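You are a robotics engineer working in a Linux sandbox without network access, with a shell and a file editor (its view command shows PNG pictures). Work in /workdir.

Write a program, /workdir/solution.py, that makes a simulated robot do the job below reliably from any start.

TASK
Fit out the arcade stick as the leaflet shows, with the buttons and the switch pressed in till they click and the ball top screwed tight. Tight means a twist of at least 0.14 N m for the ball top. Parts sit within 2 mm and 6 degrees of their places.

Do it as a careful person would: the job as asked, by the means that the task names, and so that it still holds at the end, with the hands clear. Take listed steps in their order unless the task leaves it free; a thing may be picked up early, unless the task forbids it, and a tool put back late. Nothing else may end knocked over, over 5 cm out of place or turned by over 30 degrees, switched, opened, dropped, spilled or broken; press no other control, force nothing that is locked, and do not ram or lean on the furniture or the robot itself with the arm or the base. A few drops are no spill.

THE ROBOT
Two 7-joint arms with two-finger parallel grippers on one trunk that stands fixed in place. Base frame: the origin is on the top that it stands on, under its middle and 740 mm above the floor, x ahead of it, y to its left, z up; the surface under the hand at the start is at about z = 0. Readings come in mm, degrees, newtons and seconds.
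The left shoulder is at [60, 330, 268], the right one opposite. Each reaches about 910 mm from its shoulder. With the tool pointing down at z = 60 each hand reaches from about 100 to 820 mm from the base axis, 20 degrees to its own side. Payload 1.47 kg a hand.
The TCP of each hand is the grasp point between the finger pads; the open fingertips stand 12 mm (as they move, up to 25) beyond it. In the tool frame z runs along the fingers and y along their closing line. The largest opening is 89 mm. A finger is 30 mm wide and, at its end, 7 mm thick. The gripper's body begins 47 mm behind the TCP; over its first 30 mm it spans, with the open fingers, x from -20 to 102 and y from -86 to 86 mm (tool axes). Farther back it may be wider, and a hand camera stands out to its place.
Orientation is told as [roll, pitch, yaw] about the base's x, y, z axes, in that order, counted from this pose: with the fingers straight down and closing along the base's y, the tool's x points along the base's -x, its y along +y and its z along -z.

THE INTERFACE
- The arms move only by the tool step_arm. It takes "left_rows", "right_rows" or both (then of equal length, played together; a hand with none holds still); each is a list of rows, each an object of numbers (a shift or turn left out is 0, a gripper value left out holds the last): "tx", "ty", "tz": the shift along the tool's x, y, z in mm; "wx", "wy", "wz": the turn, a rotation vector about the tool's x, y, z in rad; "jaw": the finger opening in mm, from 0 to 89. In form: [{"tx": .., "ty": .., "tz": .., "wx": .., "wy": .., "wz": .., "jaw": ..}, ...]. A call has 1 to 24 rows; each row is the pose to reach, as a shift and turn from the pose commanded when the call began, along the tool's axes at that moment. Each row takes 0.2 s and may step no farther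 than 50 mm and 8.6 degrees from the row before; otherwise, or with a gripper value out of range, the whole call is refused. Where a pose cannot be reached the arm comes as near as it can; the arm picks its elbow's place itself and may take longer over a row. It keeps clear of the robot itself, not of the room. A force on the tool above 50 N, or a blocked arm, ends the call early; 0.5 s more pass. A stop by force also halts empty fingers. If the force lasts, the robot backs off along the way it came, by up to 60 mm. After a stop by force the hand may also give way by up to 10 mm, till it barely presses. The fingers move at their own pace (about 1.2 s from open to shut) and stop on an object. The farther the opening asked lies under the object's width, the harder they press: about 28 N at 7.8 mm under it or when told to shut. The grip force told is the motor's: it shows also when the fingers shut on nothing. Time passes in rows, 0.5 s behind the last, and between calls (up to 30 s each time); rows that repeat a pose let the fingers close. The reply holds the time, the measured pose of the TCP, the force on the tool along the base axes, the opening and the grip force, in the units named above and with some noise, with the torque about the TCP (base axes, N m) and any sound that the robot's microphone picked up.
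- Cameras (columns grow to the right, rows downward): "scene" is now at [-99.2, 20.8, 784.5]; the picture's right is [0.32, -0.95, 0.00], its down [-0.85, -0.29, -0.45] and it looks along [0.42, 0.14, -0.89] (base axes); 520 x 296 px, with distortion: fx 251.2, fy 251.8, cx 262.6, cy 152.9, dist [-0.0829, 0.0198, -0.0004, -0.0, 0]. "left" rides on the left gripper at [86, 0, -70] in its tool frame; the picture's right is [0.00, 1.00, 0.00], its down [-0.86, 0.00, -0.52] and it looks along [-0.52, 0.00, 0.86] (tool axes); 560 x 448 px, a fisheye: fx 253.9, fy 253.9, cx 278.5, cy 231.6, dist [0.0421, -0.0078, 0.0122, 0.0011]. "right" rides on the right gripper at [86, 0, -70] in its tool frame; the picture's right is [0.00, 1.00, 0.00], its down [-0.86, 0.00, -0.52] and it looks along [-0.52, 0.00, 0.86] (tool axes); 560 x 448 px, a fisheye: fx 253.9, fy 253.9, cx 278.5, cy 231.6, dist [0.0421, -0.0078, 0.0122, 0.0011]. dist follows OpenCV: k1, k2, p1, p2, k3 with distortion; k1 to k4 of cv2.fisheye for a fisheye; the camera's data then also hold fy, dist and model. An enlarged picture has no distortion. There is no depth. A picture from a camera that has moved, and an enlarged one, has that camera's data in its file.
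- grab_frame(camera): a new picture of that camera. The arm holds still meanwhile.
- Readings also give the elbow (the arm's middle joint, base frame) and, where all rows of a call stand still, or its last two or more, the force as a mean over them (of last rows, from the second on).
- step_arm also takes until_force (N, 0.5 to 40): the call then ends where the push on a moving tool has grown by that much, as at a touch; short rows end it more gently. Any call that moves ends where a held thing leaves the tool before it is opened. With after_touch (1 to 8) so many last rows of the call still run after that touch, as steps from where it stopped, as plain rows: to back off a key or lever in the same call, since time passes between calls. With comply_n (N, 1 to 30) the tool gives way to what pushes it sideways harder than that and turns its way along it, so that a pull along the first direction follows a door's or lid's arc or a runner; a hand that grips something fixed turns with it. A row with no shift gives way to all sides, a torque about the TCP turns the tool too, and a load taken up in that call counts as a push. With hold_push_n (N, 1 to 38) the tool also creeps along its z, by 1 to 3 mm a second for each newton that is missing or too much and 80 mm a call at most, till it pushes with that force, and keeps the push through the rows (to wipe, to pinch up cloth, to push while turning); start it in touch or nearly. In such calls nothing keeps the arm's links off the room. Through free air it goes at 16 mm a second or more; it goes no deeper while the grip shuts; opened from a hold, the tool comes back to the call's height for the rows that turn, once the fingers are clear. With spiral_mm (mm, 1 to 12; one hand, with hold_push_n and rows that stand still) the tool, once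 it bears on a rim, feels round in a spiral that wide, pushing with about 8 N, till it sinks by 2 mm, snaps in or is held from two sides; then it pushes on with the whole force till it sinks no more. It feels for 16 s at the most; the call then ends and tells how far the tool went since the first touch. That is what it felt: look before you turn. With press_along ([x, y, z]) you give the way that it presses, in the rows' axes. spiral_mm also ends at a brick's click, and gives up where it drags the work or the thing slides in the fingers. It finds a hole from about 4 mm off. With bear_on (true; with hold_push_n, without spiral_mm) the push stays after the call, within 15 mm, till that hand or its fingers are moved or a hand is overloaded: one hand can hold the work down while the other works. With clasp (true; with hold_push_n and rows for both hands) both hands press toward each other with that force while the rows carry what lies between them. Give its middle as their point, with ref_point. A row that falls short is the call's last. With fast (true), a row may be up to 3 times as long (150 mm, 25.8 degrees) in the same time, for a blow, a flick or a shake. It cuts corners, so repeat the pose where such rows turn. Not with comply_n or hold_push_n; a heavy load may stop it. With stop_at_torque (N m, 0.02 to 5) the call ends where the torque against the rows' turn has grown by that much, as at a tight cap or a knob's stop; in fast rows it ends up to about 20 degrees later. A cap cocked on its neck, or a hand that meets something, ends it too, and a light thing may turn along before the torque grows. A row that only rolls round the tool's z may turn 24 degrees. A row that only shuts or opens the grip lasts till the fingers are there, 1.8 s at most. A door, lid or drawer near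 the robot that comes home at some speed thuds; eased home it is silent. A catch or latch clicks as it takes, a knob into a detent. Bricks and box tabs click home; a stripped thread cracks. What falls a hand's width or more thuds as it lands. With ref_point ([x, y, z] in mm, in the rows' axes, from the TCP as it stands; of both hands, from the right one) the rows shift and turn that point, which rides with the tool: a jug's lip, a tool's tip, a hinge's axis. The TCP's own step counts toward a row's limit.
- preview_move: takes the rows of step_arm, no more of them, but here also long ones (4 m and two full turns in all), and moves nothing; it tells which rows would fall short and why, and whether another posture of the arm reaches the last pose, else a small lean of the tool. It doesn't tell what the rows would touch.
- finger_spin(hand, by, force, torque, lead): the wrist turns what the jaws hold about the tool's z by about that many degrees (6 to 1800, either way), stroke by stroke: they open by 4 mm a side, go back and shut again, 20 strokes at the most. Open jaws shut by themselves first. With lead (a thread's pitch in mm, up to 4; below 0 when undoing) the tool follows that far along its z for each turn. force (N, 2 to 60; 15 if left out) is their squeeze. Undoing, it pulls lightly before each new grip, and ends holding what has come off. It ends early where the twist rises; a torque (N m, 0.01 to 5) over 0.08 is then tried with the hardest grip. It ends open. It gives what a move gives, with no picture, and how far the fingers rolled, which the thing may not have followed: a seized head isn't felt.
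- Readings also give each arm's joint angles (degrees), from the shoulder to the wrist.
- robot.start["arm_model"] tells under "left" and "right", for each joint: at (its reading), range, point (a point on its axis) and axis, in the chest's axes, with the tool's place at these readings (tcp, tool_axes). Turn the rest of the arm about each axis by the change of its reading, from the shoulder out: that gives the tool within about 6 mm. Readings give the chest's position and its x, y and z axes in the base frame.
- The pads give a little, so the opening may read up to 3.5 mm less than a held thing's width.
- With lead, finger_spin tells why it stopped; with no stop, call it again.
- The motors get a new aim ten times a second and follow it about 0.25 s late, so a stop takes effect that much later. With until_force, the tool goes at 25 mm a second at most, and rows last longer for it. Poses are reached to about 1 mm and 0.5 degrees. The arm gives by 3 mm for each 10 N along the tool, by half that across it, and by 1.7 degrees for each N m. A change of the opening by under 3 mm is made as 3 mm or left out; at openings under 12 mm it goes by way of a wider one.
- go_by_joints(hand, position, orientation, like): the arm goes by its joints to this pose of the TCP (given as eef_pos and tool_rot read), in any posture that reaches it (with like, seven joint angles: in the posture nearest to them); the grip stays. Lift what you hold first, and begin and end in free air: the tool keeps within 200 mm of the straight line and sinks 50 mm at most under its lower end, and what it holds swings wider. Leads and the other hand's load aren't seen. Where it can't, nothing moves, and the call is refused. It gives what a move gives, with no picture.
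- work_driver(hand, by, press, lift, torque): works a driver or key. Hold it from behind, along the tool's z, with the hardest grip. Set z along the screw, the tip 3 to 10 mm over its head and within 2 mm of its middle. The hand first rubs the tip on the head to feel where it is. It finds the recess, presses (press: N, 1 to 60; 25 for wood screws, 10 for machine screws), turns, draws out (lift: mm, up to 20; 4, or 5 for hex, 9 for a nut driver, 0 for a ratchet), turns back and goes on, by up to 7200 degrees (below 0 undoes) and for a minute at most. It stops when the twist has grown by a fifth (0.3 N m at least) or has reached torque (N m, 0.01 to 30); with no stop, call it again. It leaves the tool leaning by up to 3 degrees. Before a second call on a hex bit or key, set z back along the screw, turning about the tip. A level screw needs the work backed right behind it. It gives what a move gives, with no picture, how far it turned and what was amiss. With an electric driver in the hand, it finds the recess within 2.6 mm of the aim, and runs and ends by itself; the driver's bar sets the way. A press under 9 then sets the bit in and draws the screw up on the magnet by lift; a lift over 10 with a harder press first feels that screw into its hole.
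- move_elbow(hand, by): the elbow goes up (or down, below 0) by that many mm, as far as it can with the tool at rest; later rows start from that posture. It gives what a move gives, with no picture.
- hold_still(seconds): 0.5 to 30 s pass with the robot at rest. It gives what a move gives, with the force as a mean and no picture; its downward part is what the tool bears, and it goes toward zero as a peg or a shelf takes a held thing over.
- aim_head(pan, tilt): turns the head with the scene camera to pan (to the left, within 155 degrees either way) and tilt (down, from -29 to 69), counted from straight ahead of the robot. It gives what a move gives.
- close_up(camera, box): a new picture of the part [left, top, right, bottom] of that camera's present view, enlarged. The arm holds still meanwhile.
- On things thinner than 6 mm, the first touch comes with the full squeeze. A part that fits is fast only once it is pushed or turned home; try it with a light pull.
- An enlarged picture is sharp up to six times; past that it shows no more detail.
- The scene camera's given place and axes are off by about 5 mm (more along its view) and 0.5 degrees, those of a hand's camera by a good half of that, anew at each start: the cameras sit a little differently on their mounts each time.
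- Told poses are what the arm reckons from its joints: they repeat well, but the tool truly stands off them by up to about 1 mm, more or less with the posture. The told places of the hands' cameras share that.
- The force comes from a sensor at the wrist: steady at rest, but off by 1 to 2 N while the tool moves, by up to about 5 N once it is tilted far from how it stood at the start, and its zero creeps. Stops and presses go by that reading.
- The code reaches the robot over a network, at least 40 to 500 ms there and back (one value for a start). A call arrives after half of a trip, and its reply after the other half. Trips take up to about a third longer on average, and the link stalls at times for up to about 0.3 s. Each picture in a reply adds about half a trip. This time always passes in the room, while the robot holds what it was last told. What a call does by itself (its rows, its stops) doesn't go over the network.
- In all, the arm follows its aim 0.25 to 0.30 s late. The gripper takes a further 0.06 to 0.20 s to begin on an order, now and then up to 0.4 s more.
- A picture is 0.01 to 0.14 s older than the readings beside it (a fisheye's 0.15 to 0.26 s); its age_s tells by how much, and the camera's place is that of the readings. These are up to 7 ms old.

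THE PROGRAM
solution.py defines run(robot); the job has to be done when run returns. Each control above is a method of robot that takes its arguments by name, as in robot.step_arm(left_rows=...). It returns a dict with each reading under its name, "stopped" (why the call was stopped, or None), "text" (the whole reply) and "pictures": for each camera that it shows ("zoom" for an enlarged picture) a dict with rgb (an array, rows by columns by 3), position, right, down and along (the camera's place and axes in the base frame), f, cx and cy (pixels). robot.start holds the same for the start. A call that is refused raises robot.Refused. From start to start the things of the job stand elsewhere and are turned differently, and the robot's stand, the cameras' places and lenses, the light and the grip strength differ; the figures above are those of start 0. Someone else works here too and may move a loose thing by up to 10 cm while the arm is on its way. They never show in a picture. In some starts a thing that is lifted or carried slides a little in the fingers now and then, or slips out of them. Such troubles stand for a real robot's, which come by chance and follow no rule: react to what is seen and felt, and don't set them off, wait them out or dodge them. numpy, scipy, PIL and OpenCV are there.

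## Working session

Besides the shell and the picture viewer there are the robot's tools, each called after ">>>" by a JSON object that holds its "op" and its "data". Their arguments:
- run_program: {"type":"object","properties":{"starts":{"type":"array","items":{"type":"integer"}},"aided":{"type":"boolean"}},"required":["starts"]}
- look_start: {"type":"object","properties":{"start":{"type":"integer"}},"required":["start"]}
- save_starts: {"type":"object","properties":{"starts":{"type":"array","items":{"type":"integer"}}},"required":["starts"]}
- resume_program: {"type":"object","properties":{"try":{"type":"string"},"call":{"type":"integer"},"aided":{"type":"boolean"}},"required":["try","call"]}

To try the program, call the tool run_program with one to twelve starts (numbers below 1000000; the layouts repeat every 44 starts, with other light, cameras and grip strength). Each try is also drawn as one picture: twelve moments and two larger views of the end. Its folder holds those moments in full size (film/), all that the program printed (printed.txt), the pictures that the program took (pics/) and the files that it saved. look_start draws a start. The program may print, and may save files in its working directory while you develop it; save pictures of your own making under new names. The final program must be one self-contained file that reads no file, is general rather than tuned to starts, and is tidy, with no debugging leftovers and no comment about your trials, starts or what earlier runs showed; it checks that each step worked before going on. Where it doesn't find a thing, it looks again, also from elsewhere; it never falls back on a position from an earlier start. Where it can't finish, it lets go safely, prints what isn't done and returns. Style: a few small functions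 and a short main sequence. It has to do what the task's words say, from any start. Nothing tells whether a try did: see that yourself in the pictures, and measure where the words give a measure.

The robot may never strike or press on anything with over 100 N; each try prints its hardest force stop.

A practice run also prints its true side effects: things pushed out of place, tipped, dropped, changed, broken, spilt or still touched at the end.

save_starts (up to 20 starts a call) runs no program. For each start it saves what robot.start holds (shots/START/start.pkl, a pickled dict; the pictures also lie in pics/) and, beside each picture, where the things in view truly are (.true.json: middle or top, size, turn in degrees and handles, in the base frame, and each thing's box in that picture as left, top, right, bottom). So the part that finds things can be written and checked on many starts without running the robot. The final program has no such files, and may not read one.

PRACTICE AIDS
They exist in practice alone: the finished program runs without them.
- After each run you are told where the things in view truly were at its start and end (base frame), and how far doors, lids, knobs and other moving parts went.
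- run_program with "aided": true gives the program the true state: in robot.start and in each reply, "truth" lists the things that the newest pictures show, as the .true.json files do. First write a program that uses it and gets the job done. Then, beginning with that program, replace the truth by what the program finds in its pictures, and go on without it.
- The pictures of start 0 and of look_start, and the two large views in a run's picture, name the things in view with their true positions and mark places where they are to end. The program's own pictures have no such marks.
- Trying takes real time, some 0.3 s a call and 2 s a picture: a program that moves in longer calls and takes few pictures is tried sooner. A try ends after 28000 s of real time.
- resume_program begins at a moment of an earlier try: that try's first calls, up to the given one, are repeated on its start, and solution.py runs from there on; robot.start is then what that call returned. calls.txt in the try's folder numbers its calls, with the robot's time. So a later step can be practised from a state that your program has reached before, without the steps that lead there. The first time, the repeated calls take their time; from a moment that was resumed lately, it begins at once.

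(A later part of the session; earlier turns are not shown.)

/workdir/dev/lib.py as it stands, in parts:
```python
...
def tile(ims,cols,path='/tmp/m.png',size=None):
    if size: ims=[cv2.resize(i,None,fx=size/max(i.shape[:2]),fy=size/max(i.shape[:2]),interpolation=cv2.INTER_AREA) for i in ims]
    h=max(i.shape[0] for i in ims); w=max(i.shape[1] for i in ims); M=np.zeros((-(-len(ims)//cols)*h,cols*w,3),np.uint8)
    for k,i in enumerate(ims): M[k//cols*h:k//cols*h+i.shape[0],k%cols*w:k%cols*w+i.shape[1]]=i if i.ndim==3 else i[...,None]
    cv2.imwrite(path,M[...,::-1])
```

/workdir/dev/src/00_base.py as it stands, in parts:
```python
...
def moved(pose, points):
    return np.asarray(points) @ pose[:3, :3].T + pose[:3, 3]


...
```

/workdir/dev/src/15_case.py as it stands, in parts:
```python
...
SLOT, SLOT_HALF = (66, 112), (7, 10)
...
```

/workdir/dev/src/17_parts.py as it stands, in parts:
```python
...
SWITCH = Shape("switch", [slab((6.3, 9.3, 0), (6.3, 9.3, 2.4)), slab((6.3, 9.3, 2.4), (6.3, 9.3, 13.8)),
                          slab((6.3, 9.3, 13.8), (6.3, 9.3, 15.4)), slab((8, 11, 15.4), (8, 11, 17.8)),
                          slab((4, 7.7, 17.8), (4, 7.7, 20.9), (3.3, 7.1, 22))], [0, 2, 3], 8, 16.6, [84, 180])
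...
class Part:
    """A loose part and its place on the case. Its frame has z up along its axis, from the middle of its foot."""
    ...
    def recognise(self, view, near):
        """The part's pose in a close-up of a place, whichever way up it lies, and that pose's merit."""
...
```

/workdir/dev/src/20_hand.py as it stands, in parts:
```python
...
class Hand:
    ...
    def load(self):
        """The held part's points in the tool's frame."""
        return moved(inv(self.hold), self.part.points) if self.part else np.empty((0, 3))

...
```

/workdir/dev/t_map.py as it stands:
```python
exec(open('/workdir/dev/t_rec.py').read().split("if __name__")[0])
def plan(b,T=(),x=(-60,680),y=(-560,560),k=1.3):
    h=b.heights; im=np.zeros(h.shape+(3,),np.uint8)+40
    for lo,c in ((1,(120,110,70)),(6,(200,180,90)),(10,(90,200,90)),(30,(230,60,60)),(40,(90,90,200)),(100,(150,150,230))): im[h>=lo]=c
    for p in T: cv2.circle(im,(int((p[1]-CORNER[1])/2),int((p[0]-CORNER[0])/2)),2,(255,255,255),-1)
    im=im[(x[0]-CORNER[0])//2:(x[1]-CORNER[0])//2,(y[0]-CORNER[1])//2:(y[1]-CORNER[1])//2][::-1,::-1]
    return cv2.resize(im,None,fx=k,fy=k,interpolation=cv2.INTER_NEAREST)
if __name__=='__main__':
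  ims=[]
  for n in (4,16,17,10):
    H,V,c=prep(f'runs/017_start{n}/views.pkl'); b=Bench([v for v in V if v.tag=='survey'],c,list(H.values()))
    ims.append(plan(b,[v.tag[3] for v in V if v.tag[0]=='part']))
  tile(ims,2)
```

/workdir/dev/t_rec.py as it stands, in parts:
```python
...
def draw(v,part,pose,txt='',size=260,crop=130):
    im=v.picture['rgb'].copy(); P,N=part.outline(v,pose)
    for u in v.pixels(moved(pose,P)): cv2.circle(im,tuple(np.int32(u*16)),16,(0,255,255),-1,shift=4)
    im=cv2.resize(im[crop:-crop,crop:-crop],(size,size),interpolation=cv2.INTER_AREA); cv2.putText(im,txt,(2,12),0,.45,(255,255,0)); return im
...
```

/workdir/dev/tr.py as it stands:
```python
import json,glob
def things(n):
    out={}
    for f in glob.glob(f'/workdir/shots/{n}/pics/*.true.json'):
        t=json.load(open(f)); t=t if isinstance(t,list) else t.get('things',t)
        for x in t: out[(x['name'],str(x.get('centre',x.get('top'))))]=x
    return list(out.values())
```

```bash
cd /workdir; cat dev/src/60_move.py dev/src/70_fit.py; cat dev/x_dbg.py dev/build.sh
```

```text
# ---------------------------------------------------------------- picking up and setting down
# A hold is the tool's pose in the part's frame.

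SLANTS = [0, *(side * slant for slant in (15, 30, 35, 45, 60, 75, 90, 105, 125, 150) for side in (1, -1)), 180]
SPARE = 12


def width_of(part, hold):
    return np.ptp(part.points @ hold[:3, 1])


def clearance(part, hold, way):
    """How far the gripper stays above the part's lowest point, with the part turned this way."""
    cloud = gripper(round(width_of(part, hold)))
    return moved(way @ hold, cloud)[:, 2].min() - moved(way, part.points)[:, 2].min()


def resting_ways(part, hold):
    """The ways in which the part can be set down from a hold, the most upright first."""
    if abs(hold[2, 1]) < 0.5:
        square = turn(z=np.degrees(np.arctan2(hold[0, 1], hold[1, 1])))
        ways = (turn(y=side * tilt) @ square for tilt in [0, *part.shape.lying] for side in (1, -1)[:2 if tilt else 1])
    else:
        ways = [turn(*spin_of(DOWN @ inv(hold)))]
    return (way for way in ways if clearance(part, hold, way) > 1)


def is_in_line(part, hold):
    """Whether the part can go to its place from this hold."""
    return tilt_of(hold) > (176 if part.shape is BALL else 166)


def holds(part):
    """The ways to hold a part, as (cost, hold); it costs most to have to set it down again."""
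    pad_points = [(0, 6), (4, 5)] if part.shape is BALL else [(0, 3.5), (6, 3.5), (9, 2.6), (11.5, 3)]
    spins = [turn(z=yaw) for yaw in part.yaws]
    for slant, (aside, inset) in itertools.product(SLANTS, {(side * x, z) for x, z in pad_points for side in (1, -1)}):
        hold = shift(z=part.shape.waist) @ turn(y=slant) @ DOWN
        hold = hold @ shift(aside, 0, inset - fingertip(width_of(part, hold)))
        way = next(resting_ways(part, hold), None) if slant else np.eye(4)
        if way is not None:
            cost = 400 * (slant != 0) + 5 * tilt_of(way) + abs(aside) * (30 if part.shape is BALL and not slant else 4)
            yield from ((cost, spin @ hold) for spin in spins)
    if part.shape.lying and part.shape is not BALL:
        for spin, roll, aside in itertools.product(spins, (90, -90), (0, 7, -7)):
            endwise = shift(*part.middle) @ spin @ turn(y=90) @ DOWN @ turn(z=roll)
            yield 950 + 4 * abs(aside), endwise @ shift(aside, 0, 4 - fingertip(27))


def grips(job, part, pose):
    """The ways to take a part as it lies, as (cost, hand, the tool's pose, the part's pose)."""
    place = moved(job.case.pose, (*part.place, 0))
    ends = [pose, pose @ shift(z=31) @ turn(y=180)] if part.shape is SLEEVE else [pose]
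    for pose, (cost, hold) in itertools.product(ends, list(holds(part))):
        tool = pose @ hold
        if tilt_of(tool) < 117 or abs(tool[2, 1]) > 0.4:
            continue
        if part.shape is not WASHER and clearance(part, hold, pose) < 1:
            continue
        cost += 180 - tilt_of(tool) + crowding(job.bench, moved(tool, gripper(round(width_of(part, hold)) + SPARE)))
        cost += alike(part.seen_from[-1:], tool[:3, 0]) / 4
        cost += sum(150 for bad in part.bad_grips if norm(moved(bad, PROBE) - moved(tool, PROBE), axis=1).max() < 25)
        for hand in job.hands:
            far = not 200 < norm((place - hand.shoulder)[:2]) < 680
            yield cost + hand.strain(tool) + 400 * (far and is_in_line(part, hold)), hand, tool, pose


PROBE = np.array([(40, 0, 20), (-40, 0, 20), (0, 0, -40)])


def check_grip(hand):
    if abs(hand["grip_width"] + 1 - width_of(hand.part, hand.hold)) > 4:
        raise Trouble("it is not in the fingers")


def pick_up(job, part):
    """Finds the part, takes it and lifts it; gives the hand that holds it."""
    first, pose = find(job, part)
    if part.shape is BALL:
        pose = part.with_bore(first, pose)
    hand, tool, pose = job.first_reached(grips(job, part, part.squared(pose)))
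    hold = inv(pose) @ tool
    width = width_of(part, hold)
    part.bad_grips.append(tool)
    hand.jaw(width + SPARE)
    if not hand.move(shift(z=45) @ tool):
        raise Trouble("the hand does not get there")
    second = hand.look(moved(pose, part.middle), 40)
    seen = part.confirm(first, second, pose)
    if tilt_of(seen) < 5:
        seen = part.squared(seen)
    hand.move(shift(z=20) @ seen @ hold, until_force=8)
    hand.move(seen @ hold, until_force=6)
    if norm((hand.pose - seen @ hold)[:3, 3]) > 3.5:
        raise Trouble("the fingers do not get round it")
    hand.jaw(max(width - SPARE, 0))
    hand.part, hand.hold = part, inv(seen) @ hand.pose
    hand.hold = hand.hold @ shift(y=(hand.load[:, 1].min() + hand.load[:, 1].max()) / 2)
    check_grip(hand)
    rise(hand)
    check_grip(hand)
    part.bad_grips.pop()
    return hand


def look_at_load(hand):
    """Measures how the part sits in the fingers."""
    check_grip(hand)
    part, expected = hand.part, hand.pose @ inv(hand.hold)
    view = hand.look(moved(expected, part.middle), 32)
    starts = [expected @ shift(z=-slide) for slide in (0, 3, 6)]
    pose, share = max((part.refine([view], start, HAND_SPREAD, hand.pose) for start in starts), key=lambda result: result[1])
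    if share > 0.4:
        hand.hold = inv(pose) @ hand.pose


def let_go(hand):
    hand.jaw(width_of(hand.part, hand.hold) + SPARE)
    hand.part = None


def free_spots(job, part):
    """Level places with room round them, as (cost, point)."""
    room = CELL * cv2.distanceTransform(np.uint8(job.bench.heights == 0), cv2.DIST_L2, 3)
    for spot, free in zip(CELLS[::12, ::12].reshape(-1, 3), room[::12, ::12].ravel()):
        if free > 30 and spot[0] > 100 and abs(spot[1]) < 480:
            yield 2 * max(0, 70 - free), spot
    if part.colour != "white" and part.shape is not BALL:
        yield from ((100, spot) for spot in moved(job.case.pose, [(-55, 45, PANEL), (50, 50, PANEL)]))


def landings(job, hand):
    """The ways to set the held part down where it is easy to take again, as (cost, hand, the tool's pose, the part's pose)."""
    part = hand.part
    place = moved(job.case.pose, (*part.place, 0))
    fitter = min(job.hands, key=lambda hand: abs(norm((place - hand.shoulder)[:2]) - 420))
    cloud = gripper(round(width_of(part, hand.hold)) + SPARE)
    for way in itertools.islice(resting_ways(part, hand.hold), 2):
        way = shift(*-moved(way, part.middle)[:2], -moved(way, part.points)[:, 2].min()) @ way
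        for base, spot in free_spots(job, part):
            distances = [norm((spot - arm.shoulder)[:2]) for arm in (hand, fitter)]
            if min(distances) < 230 or max(distances) > 660:
                continue
            for yaw in range(0, 360, 30):
                pose = shift(*spot) @ turn(z=yaw) @ way
                tool = pose @ hand.hold
                cost = base + 5 * tilt_of(way) + crowding(job.bench, moved(tool, cloud)) + hand.strain(tool)
                if tilt_of(way) > 45:
                    retake = standing(spot + (0, 0, 22), pose[:3, 2] * (1, 1, 0) + (0, 0, 0.7)) @ shift(z=10) @ DOWN
                    cost += min(crowding(job.bench, moved(retake, cloud)), 300)
                    cost += 100 * pose[:2, 2] @ (spot - fitter.shoulder)[:2] / distances[1]
                yield cost + abs(distances[1] - 420) / 6, hand, tool, pose


def set_down(job, hand):
    """Puts the held part on a free spot, as upright as the hold allows."""
    part = hand.part
    _, _, pose = job.first_reached(landings(job, hand))
    look_at_load(hand)
    hand.move(shift(z=40) @ pose @ hand.hold)
    hand.move(shift(z=6) @ pose @ hand.hold, until_force=6)
    hand.move(shift(z=-3) @ pose @ hand.hold, stride=1.5, until_force=3)
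    let_go(hand)
    rise(hand)
    part.last_seen, part.seen_from = [np.r_[moved(pose, part.middle)[:2], moved(pose, part.points)[:, 2].min()]], []


# ---------------------------------------------------------------- fitting the parts

LEAFLET = [(SWITCH, "purple", SLOT),
           *((SMALL, colour, hole) for colour, hole in zip(("white", "orange", "white"), SMALL_HOLES)),
           *((LARGE, colour, hole) for colour, hole in zip(("blue", "red", "yellow", "green"), FAR_HOLES)),
           *((LARGE, colour, hole) for colour, hole in zip(("yellow", "green", "blue", "red"), NEAR_HOLES)),
           (SLEEVE, "black", SHAFT), (WASHER, "black", SHAFT), (BALL, "red", SHAFT)]


def mouth(job, part, yaw):
    """The part's pose as it begins to go into its hole or onto the shaft."""
    return job.case.pose @ shift(*part.place, SHAFT_TOP if part.place == SHAFT else PANEL) @ turn(z=yaw)


def approaches(job, hand):
    """The ways to offer the held part to its place, as (cost, hand, the tool's pose, the part's yaw)."""
    for yaw in range(0, 360, 180 if hand.part.shape is SWITCH else 15):
        tool = mouth(job, hand.part, yaw) @ hand.hold
        outward = tool[:2, 0] @ (tool - job.case.pose)[:2, 3]
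        yield crowding(job.bench, moved(tool, gripper(50)) + (0, 0, 5)) + hand.strain(tool) - outward / 8, hand, tool, yaw


def feed(hand, goal, short=2):
    """Lowers the held part to a goal, feeling round for the way where it catches."""
    for _ in range(3):
        hand.move(goal, stride=3, until_force=5)
        if hand.pose[2, 3] - goal[2, 3] < short:
            return
        hand.step([{}] * 3, hold_push_n=8, spiral_mm=4)
        goal = shift(z=goal[2, 3] - hand.pose[2, 3]) @ hand.pose
    raise Trouble("it does not go in")


def press_home(hand, seat, top):
    """Presses on a part that stands in its hole, with shut fingers, till it clicks."""
    x, y, _ = hand.pose[:3, 0]
    touch = shift(*seat[:2, 3], top + fingertip(0)) @ turn(z=np.degrees(np.arctan2(-y, -x))) @ DOWN
    hand.move(shift(z=22) @ touch)
    hand.jaw(0)
    hand.move(shift(z=-2) @ touch, stride=3, until_force=4)
    for force in (6, 18, 30):
        hand.step([{}] * 6, hold_push_n=force)
        if hand.reading.get("heard") == "snap":
            return hand.move(shift(z=20) @ touch)
        if hand.pose[2, 3] > touch[2, 3] + 5:
            break
    raise Trouble("it does not click in")


def install(job, hand):
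    """Takes the held part to its place and fits it there."""
    part = hand.part
    _, _, yaw = job.first_reached(approaches(job, hand))
    look_at_load(hand)
    if job.case.follow(hand.look()) > 10 or not is_in_line(part, hand.hold):
        raise Trouble("things have shifted")
    seat = mouth(job, part, yaw)
    tool = seat @ hand.hold
    tips = moved(tool, gripper(round(hand["grip_width"])))[:, 2].min()
    hand.move(shift(z=6) @ tool)
    check_grip(hand)
    if part.shape is BALL:
        return screw_on(hand, tool)
    depth = {SWITCH.name: tips - PANEL - 3, SLEEVE.name: 38, WASHER.name: tips - PANEL - 2}.get(part.shape.name, tips - PANEL - 9.5)
    feed(hand, shift(z=-depth) @ tool)
    let_go(hand)
    part.last_seen = [seat[:3, 3] * (1, 1, 0) + (0, 0, PANEL)]
    if part.place != SHAFT:
        press_home(hand, seat, PANEL + (6.6 if part.shape is SWITCH else 8))
        del job.case.openings[part.place]
    elif part.shape is WASHER:
        del job.case.openings[SHAFT]
    rise(hand)


def screw_on(hand, tool):
    hand.move(shift(z=-6) @ tool, stride=1.5, until_force=4)
    hand.step([{}] * 5, hold_push_n=5)
    for _ in range(4):
        hand.reading = hand.robot.finger_spin(hand=hand.name, by=1800, force=25, torque=0.2, lead=1)
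    hand.part = None
    rise(hand)


def fit_part(job, part):
    """Brings one part to its place, setting it down and taking it anew as often as that needs."""
    for _ in range(8):
        hand = None
        try:
            hand = pick_up(job, part)
            if is_in_line(part, hand.hold):
                install(job, hand)
                return True
            set_down(job, hand)
        except Trouble as trouble:
            print(f"{part}: {trouble}")
            recover(job)
    return False


def recover(job):
    """Lifts the hands clear and puts down what they still hold."""
    for hand in job.hands:
        if hand.part:
            try:
                check_grip(hand)
                set_down(job, hand)
            except Trouble:
                let_go(hand)
        rise(hand)


def run(robot):
    job, parts = Job(robot), [Part(*entry) for entry in LEAFLET]
    try:
        survey(job)
        while parts and fit_part(job, parts[0]):
            parts.pop(0)
    except Trouble as trouble:
        print(trouble)
    print("Not done: " + ", ".join(map(str, parts)) if parts else "The stick is fitted out.")


import pickle, time, traceback
LOG, LINES = [], []
np.set_printoptions(precision=1, suppress=True, linewidth=170)
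def say(*a): LINES.append(' '.join(map(str, a)))
def wrap(owner, name, after=None, before=None):
    space = owner if isinstance(owner, dict) else None
    f = space[name] if space else getattr(owner, name)
    def g(*a, **k):
        if before: before(*a, **k)
        try: r = f(*a, **k)
        except Trouble as e:
            say('  !', name, str(e)[:160]); raise
        if after: after(r, *a, **k)
        return r
    if space: space[name] = g
    else: setattr(owner, name, g)
def pp(T): return f'{T[:3,3]} t{tilt_of(T):.1f}'
class Spy:
    def __init__(s, robot): s.r, s.start, s.Refused, s.n, s.truth = robot, robot.start, robot.Refused, 0, []
    def __getattr__(s, name):
        def call(**k):
            s.n += 1
            r = getattr(s.r, name)(**k)
            s.truth = r.get('truth') or s.truth
            if name in ('step_arm', 'finger_spin', 'go_by_joints'):
                h = k.get('hand') or ('left' if 'left_rows' in k else 'right')
                o = {a: b for a, b in k.items() if a not in ('left_rows', 'right_rows', 'hand', 'position', 'orientation', 'like')}
                if o or r['stopped'] or r.get('heard'):
                    say('   ', s.n, name[:4], o, np.array(r[h+'_eef_pos']), 'F', np.array(r[h+'_contact_force']), 'w', r[h+'_grip_width'], (r['stopped'] or '')[:60], r.get('heard') or '')
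                if name == 'finger_spin': say('     ', r['text'][:400])
                if 'like' in k and np.abs(np.subtract(k['like'], r[h+'_joint angles'])).max() > 20: say('    posture', s.n, np.array(k['like']), r[h+'_joint angles'])
            return r
        return call
G = globals()
def _look(v, h, *a):
    LOG.append((('call', h.robot.n), h.name, v.picture, h.pose, h['grip_width'], dict(mount=h.mount, gains=h.gains, hold=h.hold if h.part else None, part=str(CUR[0]), truth=h.robot.truth, case=JOB[0].case.pose)))
CUR, JOB = [None], [None]
wrap(Hand, 'look', _look)
wrap(Job, '__init__', lambda r, j, *a: JOB.__setitem__(0, j))
wrap(Hand, 'swing'); wrap(G, 'travel')
wrap(G, 'fit_part', before=lambda j, p: (CUR.__setitem__(0, p), say(f'== {p} call {j.hands[0].robot.n} t={max(h.reading["t"] for h in j.hands):.0f}')))
wrap(G, 'survey', lambda r, j: say('survey', j.hands[0].robot.n, pp(j.case.pose)))
wrap(G, 'inspect', lambda r, j, p, s: say('  inspect', r[0].hand.robot.n, r[0].hand.name, s, None if r[1] is None else pp(r[1])))
wrap(Part, 'recognise', lambda r, p, *a: say('   merit', p, f'{r[1]:.2f}'))
wrap(Part, 'confirm', lambda r, p, a, b, q: say('  confirm', b.hand.robot.n, pp(r), 'moved', (r-q)[:3,3]))
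wrap(G, 'pick_up', lambda h, j, p: say('  picked', h.robot.n, h.name, 'hold', pp(h.hold), 'lean %.0f' % (180-tilt_of(h.pose)), 'w', h['grip_width']))
_before = [None]
wrap(G, 'look_at_load', lambda r, h: say('  load', h.robot.n, 'foot moved', (inv(h.hold)-inv(_before[0]))[:3,3], 'turn', spin_of(inv(h.hold)@_before[0])), lambda h: _before.__setitem__(0, h.hold))
wrap(Case, 'follow', lambda r, c, v: say('  case', c.pose[:2,3], f'{spin_of(c.pose)[2]:.2f} moved {r:.1f}'))
for _n in ('set_down', 'install', 'feed', 'press_home', 'find', 'check_grip'): wrap(G, _n)
_run = run
def finish(robot, t0):
    say('calls', robot.n, 'cpu %.0f' % (time.process_time()-t0))
    open('log.txt', 'w').write('\n'.join(LINES)+'\n')
    pickle.dump((LOG, dict(robot.start)), open('views.pkl', 'wb'))
def run(robot):
    robot, t0 = Spy(robot), time.process_time()
    try: _run(robot)
    except Exception: print(traceback.format_exc()[-1500:])
    finish(robot, t0)
#!/bin/bash
# build.sh [extra files]: library + extras -> solution.py
cd /workdir; cat dev/src/*.py "$@" > solution.py; python -m py_compile solution.py && wc -l solution.py
```

```bash
cd /workdir; dev/build.sh dev/x_dbg.py
```

```text
1248 solution.py
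```

>>> {"op": "run_program", "data": {"starts": [3], "aided": true}}

```text
start 3: the program ran to its end; ended at 352 s after 249 calls; force stops 0; side effects: none; picture: runs/018_start3/film.png
truly, at the start (base frame, mm): shaft sleeve middle [246.0, 167.0, 20.0], turned 11.0 degrees; dust washer middle [308.0, 128.0, 13.0], turned 90.0 degrees; large arcade button middle [366.0, -438.0, 14.0], turned 46.0 degrees; large arcade button middle [128.0, -54.0, 14.0], turned -58.0 degrees; large arcade button middle [488.0, -255.0, 14.0], turned 117.0 degrees; large arcade button middle [54.0, 169.0, 14.0], turned 34.0 degrees; large arcade button middle [474.0, -82.0, 14.0], turned 89.0 degrees; large arcade button middle [177.0, -154.0, 14.0], turned 41.0 degrees; large arcade button middle [158.0, 7.0, 14.0], turned -143.0 degrees; large arcade button middle [270.0, -420.0, 14.0], turned 140.0 degrees; small arcade button middle [516.0, -424.0, 14.0], turned -76.0 degrees; small arcade button middle [142.0, 139.0, 14.0], turned -150.0 degrees; small arcade button middle [431.0, -372.0, 18.0], turned 40.0 degrees; rocker switch middle [292.0, -334.0, 12.0], turned 78.0 degrees; ball top middle [504.0, 198.0, 17.0], turned 110.0 degrees; leaflet middle [624.0, -73.0, 133.0], turned -89.0 degrees
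truly, at the end (base frame, mm): shaft sleeve middle [246.0, 167.0, 20.0], turned 11.0 degrees; dust washer middle [308.0, 128.0, 13.0], turned 90.0 degrees; large arcade button middle [366.0, -438.0, 14.0], turned 46.0 degrees; large arcade button middle [128.0, -54.0, 14.0], turned -58.0 degrees; large arcade button middle [488.0, -255.0, 14.0], turned 117.0 degrees; large arcade button middle [54.0, 169.0, 14.0], turned 34.0 degrees; large arcade button middle [474.0, -82.0, 14.0], turned 89.0 degrees; large arcade button middle [177.0, -154.0, 14.0], turned 41.0 degrees; large arcade button middle [158.0, 7.0, 14.0], turned -143.0 degrees; large arcade button middle [270.0, -420.0, 14.0], turned 140.0 degrees; small arcade button middle [516.0, -424.0, 14.0], turned -76.0 degrees; small arcade button middle [142.0, 139.0, 14.0], turned -150.0 degrees; small arcade button middle [431.0, -372.0, 18.0], turned 40.0 degrees; rocker switch middle [79.0, -1.0, 8.0], turned 150.0 degrees; ball top middle [504.0, 198.0, 17.0], turned 110.0 degrees; kitting tray middle [336.0, 159.0, 9.0], turned -90.0 degrees
the purple switch: it is not in the fingers
the purple switch: no hand gets there
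the purple switch: no hand gets there
the purple switch: no hand gets there
Not done: the purple switch, the white small button, the orange small button, the white small button, the blue large button, the red large button, the yellow large button, the green large button, the yellow large button, the green large button, the blue large button, the red large button, the black sleeve, the black washer, the red ball
```

```bash
cd /workdir; cat runs/018_start3/log.txt; ls runs/018_start3 runs/018_start3/pics | head -60
```

```text
    posture 3 [  80.    0. -168.   80.    0.  100.    0.] [46.2, 0.4, -134.3, 80.2, 0.1, 100.1, 0.0]
survey 70 [340.6 -80.    0. ] t0.0
== the purple switch call 70 t=100
   merit the purple switch 0.68
  inspect 73 left [ 288. -334.    2.] [ 286.4 -335.     4.2] t80.5
  confirm 82 [ 281.5 -331.9   11.6] t84.5 moved [-4.9  3.   7.4]
    83 step {'until_force': 8} [ 298.9 -336.3   57.2] F [-0.6 -0.2  0.2] w 33.7  
    84 step {'until_force': 6} [ 298.6 -334.8   38. ] F [-0.5 -0.2  0.5] w 33.7  
  picked 86 right hold [-24.8   0.1  19.8] t120.0 lean 25 w 22.0
  load 90 foot moved [ 3.8  0.1 -3.3] turn [-0.3  0.2 -0.1]
    92 step {'until_force': 6} [105.2  81.6  38. ] F [0.4 0.2 0.7] w 22.0  
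    93 step {'until_force': 3} [105.5  81.9  34.2] F [0.5 0.1 1.2] w 22.0 stopped in row 5 (right hand): the force on the tool changed 
   merit the purple switch 0.93
  inspect 98 right [104.  80.   0.] [97.8 68.2  9. ] t82.6
  confirm 103 [96.4 68.   7.3] t83.5 moved [-1.4 -0.2 -1.6]
    104 step {'until_force': 8} [106.8  85.2  50.5] F [-0.1  0.3  0.5] w 34.1  
    105 step {'until_force': 6} [106.7  84.3  30.5] F [0.2 0.1 0.6] w 34.1  
  picked 107 right hold [-21.    0.1  21.9] t104.9 lean 8 w 22.0
  load 110 foot moved [ 3.7  0.6 -3.8] turn [-1.4 -1.  -1.6]
    112 step {'until_force': 6} [106.2  83.3  31.7] F [ 0.1 -0.2  0.3] w 22.0  
    113 step {'until_force': 3} [106.5  83.9  30.9] F [0.1 0.1 0.8] w 22.0 stopped in row 4 (right hand): the force on the tool changed 
   merit the purple switch 0.93
  inspect 118 right [104.  80.   0.] [97.3 67.5  8.9] t82.4
  confirm 123 [95.7 67.3  7. ] t83.6 moved [-1.6 -0.2 -1.9]
    124 step {'until_force': 8} [106.8  83.9  49.8] F [0.3 0.2 0. ] w 34.1  
    125 step {'until_force': 6} [106.   83.6  30.3] F [0.2 0.  0.2] w 34.1  
  picked 127 right hold [-20.8   0.   21.6] t104.9 lean 9 w 22.0
  load 130 foot moved [ 3.5  0.4 -4.1] turn [-1.5 -0.9 -1. ]
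    132 step {'until_force': 6} [105.9  83.7  31.3] F [0.2 0.  0.2] w 22.0  
    133 step {'until_force': 3} [105.6  83.7  30.2] F [0.3 0.  0.6] w 22.0 stopped in row 3 (right hand): the force on the tool changed 
   merit the purple switch 0.90
  inspect 138 right [104.  80.   0.] [97.  68.   9.1] t82.5
  confirm 143 [95.6 67.8  7.5] t83.5 moved [-1.3 -0.2 -1.5]
    144 step {'until_force': 8} [105.9  85.3  50.8] F [0.4 0.  0.1] w 34.1  
    145 step {'until_force': 6} [105.1  84.6  30.8] F [0.4 0.  0. ] w 34.1  
  picked 147 right hold [-21.1   0.2  21.9] t104.9 lean 8 w 22.0
  load 150 foot moved [ 3.5  0.5 -2.9] turn [-0.9 -1.  -1.5]
    152 step {'until_force': 6} [107.2  82.   32.1] F [0.4 0.2 0.2] w 22.0  
    153 step {'until_force': 3} [106.1  83.7  31. ] F [0.3 0.1 0.5] w 22.0 stopped in row 4 (right hand): the force on the tool changed 
   merit the purple switch 0.93
  inspect 158 right [104.  80.  -0.] [97.  67.7  8.8] t82.5
  confirm 163 [95.7 67.5  7.2] t83.6 moved [-1.3 -0.2 -1.5]
    164 step {'until_force': 8} [105.6  84.8  50.4] F [0.3 0.  0.2] w 34.1  
    165 step {'until_force': 6} [106.9  84.3  30.8] F [0.3 0.  0.6] w 34.1  
  ! check_grip it is not in the fingers
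  ! pick_up it is not in the fingers
  ! check_grip it is not in the fingers
   merit the purple switch 0.00
  inspect 171 right [102.7  76.9  -0. ] None
    posture 175 [  80.    0. -168.   80.    0.  100.    0.] [39.5, -0.1, -127.3, 79.9, 0.0, 100.2, 0.3]
   merit the purple switch 0.24
  inspect 178 left [258. 436.   2.] None
   merit the purple switch 0.00
  inspect 183 left [ 282. -330.    2.] None
    posture 187 [ -58.3   -1.8    0.    97.3    0.    84.5 -148.3] [-36.8, -2.3, -21.2, 97.7, -0.6, 84.3, -147.9]
   merit the purple switch 0.44
  inspect 190 left [306. 798.   2.] None
    posture 191 [  80.    0. -168.   80.    0.  100.    0.] [39.5, 0.1, -127.4, 80.0, 0.0, 100.0, 0.0]
survey 233 [340.8 -79.4   0. ] t0.0
   merit the purple switch 0.84
  inspect 236 left [76. -2.  2.] [ 74.5 -12.4   8.8] t83.6
  ! pick_up no hand gets there
    posture 240 [  80.    0. -168.   80.    0.  100.    0.] [45.0, 0.2, -133.2, 80.1, 0.2, 100.1, -0.2]
   merit the purple switch 0.66
  inspect 246 right [79.9 -2.9  2. ] [74.  -6.2 11. ] t80.9
  ! pick_up no hand gets there
   merit the purple switch 0.77
  inspect 249 right [79.3  3.2  2. ] [75.7 -6.3 11.7] t82.1
  ! pick_up no hand gets there
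calls 249 cpu 26
runs/018_start3:
calls.txt
film
film.png
log.txt
pics
printed.txt
solution.py
views.pkl

runs/018_start3/pics:
000_left.json
000_left.png
000_right.json
000_right.png
000_scene.json
000_scene.png
007_right.json
007_right.png
011_right.json
011_right.png
014_right.json
014_right.png
018_right.json
018_right.png
021_right.json
021_right.png
025_right.json
025_right.png
030_right.json
030_right.png
033_right.json
033_right.png
037_right.json
037_right.png
041_right.json
041_right.png
050_left.json
050_left.png
053_left.json
053_left.png
057_left.json
057_left.png
060_left.json
060_left.png
064_left.json
064_left.png
067_left.json
067_left.png
072_left.json
072_left.png
076_left.json
076_left.png
079_left.json
079_left.png
083_left.json
083_left.png
088_zoom.json
088_zoom.png
099_zoom.json
```

View /workdir/runs/018_start3/film.png

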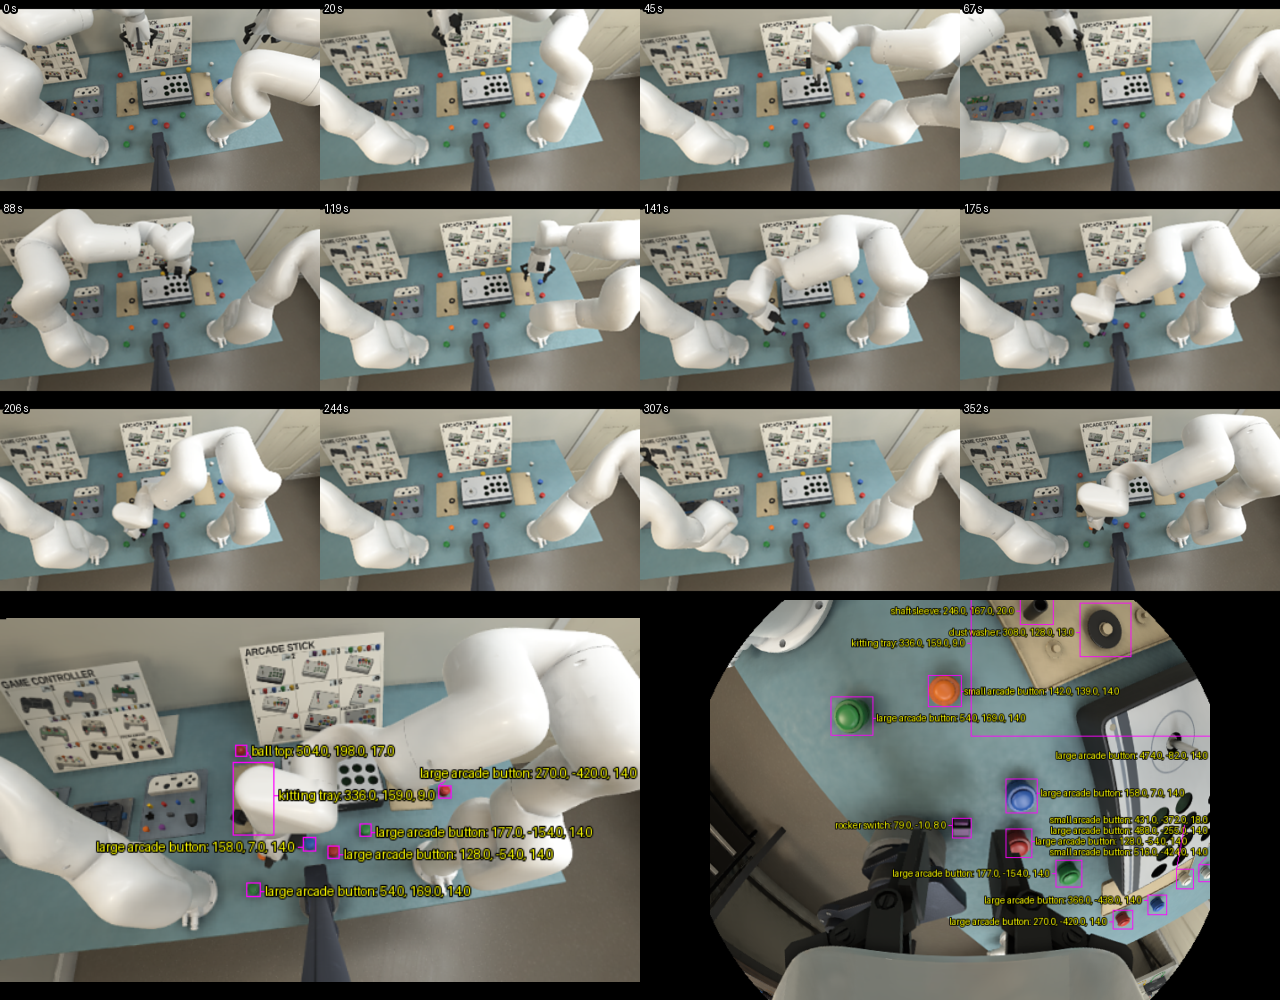

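```bash
cd /workdir; cat dev/lib.py dev/t_rec.py dev/t_plan.py; head -100 runs/018_start3/calls.txt | tail -40; ls runs/018_start3/pics | wc -l
```

```text
import glob,pickle,sys,json,time
sys.path.insert(0,'/workdir/dev')
from tr import things
exec(''.join(open(f).read() for f in sorted(glob.glob('/workdir/dev/src/*.py'))),globals())
np.set_printoptions(precision=2,suppress=True,linewidth=170)
class Fake:
    Refused=KeyError
    def __init__(s,start): s.start=start
def load(path):
    log,start=pickle.load(open(path,'rb'))[:2]; R=Fake(start); H={n:Hand(R,n) for n in ('right','left')}; V=[]
    for tag,n,pic,pose,w,*x in log:
        v=View(H[n],pic); v.x=x[0] if x else {}
        if x and v.x['gains'] is not None: H[n].gains,H[n].mount=v.x['gains'],v.x['mount']
        v.tag,v.tool,v.opening=tag,pose,w; V.append(v)
    return H,V,start
def start_views(n):
    start=pickle.load(open(f'/workdir/shots/{n}/start.pkl','rb')); R=Fake(start); H={k:Hand(R,k) for k in ('right','left')}
    return H,[View(H[k],start['pictures'][k]) for k in H]
def tile(ims,cols,path='/tmp/m.png',size=None):
    if size: ims=[cv2.resize(i,None,fx=size/max(i.shape[:2]),fy=size/max(i.shape[:2]),interpolation=cv2.INTER_AREA) for i in ims]
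    h=max(i.shape[0] for i in ims); w=max(i.shape[1] for i in ims); M=np.zeros((-(-len(ims)//cols)*h,cols*w,3),np.uint8)
    for k,i in enumerate(ims): M[k//cols*h:k//cols*h+i.shape[0],k%cols*w:k%cols*w+i.shape[1]]=i if i.ndim==3 else i[...,None]
    cv2.imwrite(path,M[...,::-1])
exec(open('/workdir/dev/lib.py').read())
def prep(path):
    H,V,s=load(path); c=Case(); c.find([v for v in V if v.tag=='calib'][:1])
    for h in H.values():
        h.gains=white_balance([v for v in V if v.hand is h and v.tag=='survey'])
        c.pose,sh=fit(c,[v for v in V if v.hand is h and v.tag=='calib'],c.pose,[5,5,0,0,0,2,3,3,4,.4,.4,.4],[10,5,2,1])
    return H,V,c
SH={'large':LARGE,'small':SMALL,'rocke':SWITCH,'shaft':SLEEVE,'dust ':WASHER,'ball ':BALL}
def part_of(v):
    sh=SH[v.tag[2][:5]]
    if sh in (LARGE,SMALL) if False else sh is LARGE or sh is SMALL:
        L=v.labels[230:330,230:330].ravel(); col=COLOURS[np.bincount(L).argmax()]
    else: col={'switch':'purple','ball':'red'}.get(sh.name,'black')
    return Part(sh,col,None)
def draw(v,part,pose,txt='',size=260,crop=130):
    im=v.picture['rgb'].copy(); P,N=part.outline(v,pose)
    for u in v.pixels(moved(pose,P)): cv2.circle(im,tuple(np.int32(u*16)),16,(0,255,255),-1,shift=4)
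    im=cv2.resize(im[crop:-crop,crop:-crop],(size,size),interpolation=cv2.INTER_AREA); cv2.putText(im,txt,(2,12),0,.45,(255,255,0)); return im
def tilt_of(T): return np.degrees(np.arccos(np.clip(T[2,2],-1,1)))
def oblique(v,P):
    r=v.pose[:3,3]-P; return np.degrees(np.arccos(r[2]/norm(r)))
if __name__=='__main__':
  ims=[]; rng=np.random.default_rng(0); store=[]; pat=sys.argv[1] if len(sys.argv)>1 else ''
  for n in (4,16,17,10):
    H,V,c=prep(f'runs/017_start{n}/views.pkl'); t=time.time()
    G={}
    for v in V:
        if v.tag[0]=='part' and pat in v.tag[2] and oblique(v,v.tag[3])>14: G.setdefault(v.tag[1],[]).append(v)
    for k,vs in G.items():
        p=part_of(vs[0]); P=vs[0].tag[3]; R=[p.recognise(v,P*[1,1,0]+rng.normal(size=3)*[4,4,0]+[0,0,12 if p.shape is WASHER else 2]) for v in vs]
        if any(r[0] is None for r in R): print(n,p,'NONE',[r[1] for r in R]); continue
        try: J=p.confirm(vs[0],vs[-1],R[0][0])
        except Trouble: print(n,p,'NOT CONFIRMED'); J=R[0][0]
        m=moved(J,p.middle); sh=min(r[1] for r in R)
        if sh<.7 or (max(abs(tilt_of(j)-vs[0].tag[4]) for j in [J]+[r[0] for r in R])>4 and p.shape is not BALL) or pat: 
            print(n,str(p)[4:16],vs[0].tag[4],'J t%.1f'%(tilt_of(J)),(m-P).round(1),*['| %.2f t%.0f %.1f'%(r[1],tilt_of(r[0]),moved(r[0],p.middle)[2]-m[2]) for r in R])
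            ims+=[draw(v,p,r[0],f'{n} {r[1]:.2f}') for v,r in zip(vs[:2],R)]
    print(n,len(G),time.time()-t)
  tile(ims[:18],6)
exec(open('/workdir/dev/t_map.py').read().split("if __name__=='__main__':\n  ims=[]\n  for n in (4,16,17,10):\n    H,V,c=prep(f'runs/017_start{n}/views.pkl'); b=")[0])
ims=[]
for n in (4,16,17,10):
    H,V,c=prep(f'runs/017_start{n}/views.pkl'); R=H['left'].robot; job=Job(R); job.hands=list(H.values()); job.case=c
    job.bench=Bench([v for v in V if v.tag=='survey'],c,job.hands); G={}; ims.append(plan(job.bench,[v.tag[3] for v in V if v.tag[0]=='part']))
    for v in V:
        if v.tag[0]=='part': G.setdefault(v.tag[1],[]).append(v)
    for k,vs in G.items():
        p=part_of(vs[0]); p.place=SHAFT if p.shape.name in('ball','sleeve','washer') else SLOT if p.shape is SWITCH else FAR_HOLES[1]; P=vs[0].tag[3]
        sp=job.bench.spots(p.colour,p.shape.patch); d=[norm((s-P)[:2]) for s in sp]
        if p.shape in(LARGE,SMALL) and vs[0].tag[4]<10 and min(norm(P[:2]),norm(P[:2]-(60,330)),norm(P[:2]-(60,-330)))>150: continue
        v=max(vs,key=lambda v:oblique(v,P)); pose,m=p.recognise(v,P*[1,1,0]+[0,0,12 if p.shape is WASHER else 2]); keep=job.bench.things.copy(); job.bench.forget(P,p.shape.patch)
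        if p.shape is BALL: pose=p.with_bore(vs[1],pose)
        t=time.time(); ch=sorted((g for g in grips(job,p,p.squared(pose)) if g[0]<np.inf),key=lambda g:g[0]); i,g=next(((i,g) for i,g in enumerate(ch) if reaches(g[1],job.bench,g[2])),(None,None))
        if g is None: print(n,p,P,'NO GRIP',len(ch)); continue
        if g[0]<300: job.bench.things=keep; continue
        h=g[1]; hold=inv(g[3])@g[2]; w=next(resting_ways(p,hold),None)
        print(n,str(p)[4:],P[:2],'#',np.argmin(d),'t%.0f'%tilt_of(pose),len(ch),i,'cost %.0f'%g[0],h.name,'lean %.0f slant %.0f'%(180-tilt_of(g[2]),180-tilt_of(hold)),'aside %.1f'%moved(inv(hold),(0,0,p.shape.waist))[0],'rest',None if w is None else round(tilt_of(w)))
        if not is_in_line(p,hold):
            t=time.time(); h.part,h.hold=p,hold; ch=sorted((g for g in landings(job,h) if g[0]<np.inf),key=lambda g:g[0]); i,g=next(((i,g) for i,g in enumerate(ch) if reaches(g[1],job.bench,g[2])),(None,None)); h.part=None
            print('     stage',len(ch),i,*([g[3][:3,3],g[3][:3,2],'cost %.0f'%g[0]] if g else []),'%.1fs'%(time.time()-t))
        job.bench.things=keep; job.bench.update()
tile(ims,2)
61 87.8 s go_by_joints
62 88.9 s hold_still
63 89.0 s grab_frame
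64 91.5 s go_by_joints
65 92.6 s hold_still
66 92.7 s grab_frame
67 95.3 s go_by_joints
68 96.4 s hold_still
69 96.5 s grab_frame
70 99.9 s go_by_joints
71 105.7 s go_by_joints
72 106.8 s hold_still
73 106.8 s close_up
74 110.1 s go_by_joints
75 112.3 s go_by_joints
76 114.0 s go_by_joints
77 116.5 s go_by_joints
78 118.8 s go_by_joints
79 120.8 s step_arm
80 121.8 s step_arm
81 122.8 s hold_still
82 122.9 s close_up
83 124.5 s step_arm
84 125.9 s step_arm
85 127.5 s step_arm
86 128.7 s step_arm
87 130.4 s go_by_joints
88 132.1 s go_by_joints
89 133.2 s hold_still
90 133.3 s close_up
91 134.6 s step_arm
92 136.6 s step_arm
93 138.1 s step_arm
94 139.5 s step_arm
95 140.7 s step_arm
96 142.9 s go_by_joints
97 144.0 s hold_still
98 144.1 s close_up
99 146.7 s go_by_joints
100 147.7 s step_arm
112
```

```bash
cd /workdir; cat > dev/t_a.py <<'E'
exec(open('/workdir/dev/t_rec.py').read().split("if __name__")[0])
H,V,s=load('runs/018_start3/views.pkl')
p=Part(SWITCH,'purple',SLOT); ims=[]
for v in V:
    n=v.tag[1]
    if n in (73,82,90,98,103,110):
        v.hand.mount=v.x['mount']
        print(n, v.picture['rgb'].shape, v.picture['f'], [ (t['what'] if 'what' in t else t.keys(), t.get('middle')) for t in v.x['truth'] if 'rocker' in str(t)])
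        if v.x['hold'] is not None:
            ims.append(draw(v,p,v.tool@inv(v.x['hold']),str(n),400,1))
        else:
            pose,m=p.recognise(v,np.array([292,-334,4]) if n<90 else np.array([104,80,0])); print(moved(pose,p.middle),m)
            ims.append(draw(v,p,pose,str(n),400,1))
tile(ims,3)
E
python dev/t_a.py
```

```text
73 (560, 560, 3) 1733.0 [(dict_keys(['name', 'centre', 'size', 'yaw', 'tilt', 'foot_top_z']), None)]
[ 295.65 -336.89    7.83] 0.6763135105189255
82 (560, 560, 3) 1013.2 [(dict_keys(['name', 'centre', 'size', 'yaw', 'tilt', 'foot_top_z']), None)]
[ 296.02 -334.85   15.72] 0.8126851117549
90 (560, 560, 3) 1043.6 [(dict_keys(['name', 'centre', 'size', 'yaw', 'tilt', 'foot_top_z']), None)]
98 (560, 560, 3) 1733.0 [(dict_keys(['name', 'centre', 'size', 'yaw', 'tilt', 'foot_top_z']), None)]
[103.63  77.44  10.39] 0.9258580342547257
103 (560, 560, 3) 1104.8 [(dict_keys(['name', 'centre', 'size', 'yaw', 'tilt', 'foot_top_z']), None)]
[103.37  79.75  11.7 ] 0.823992907944623
110 (560, 560, 3) 1054.1 [(dict_keys(['name', 'centre', 'size', 'yaw', 'tilt', 'foot_top_z']), None)]
```

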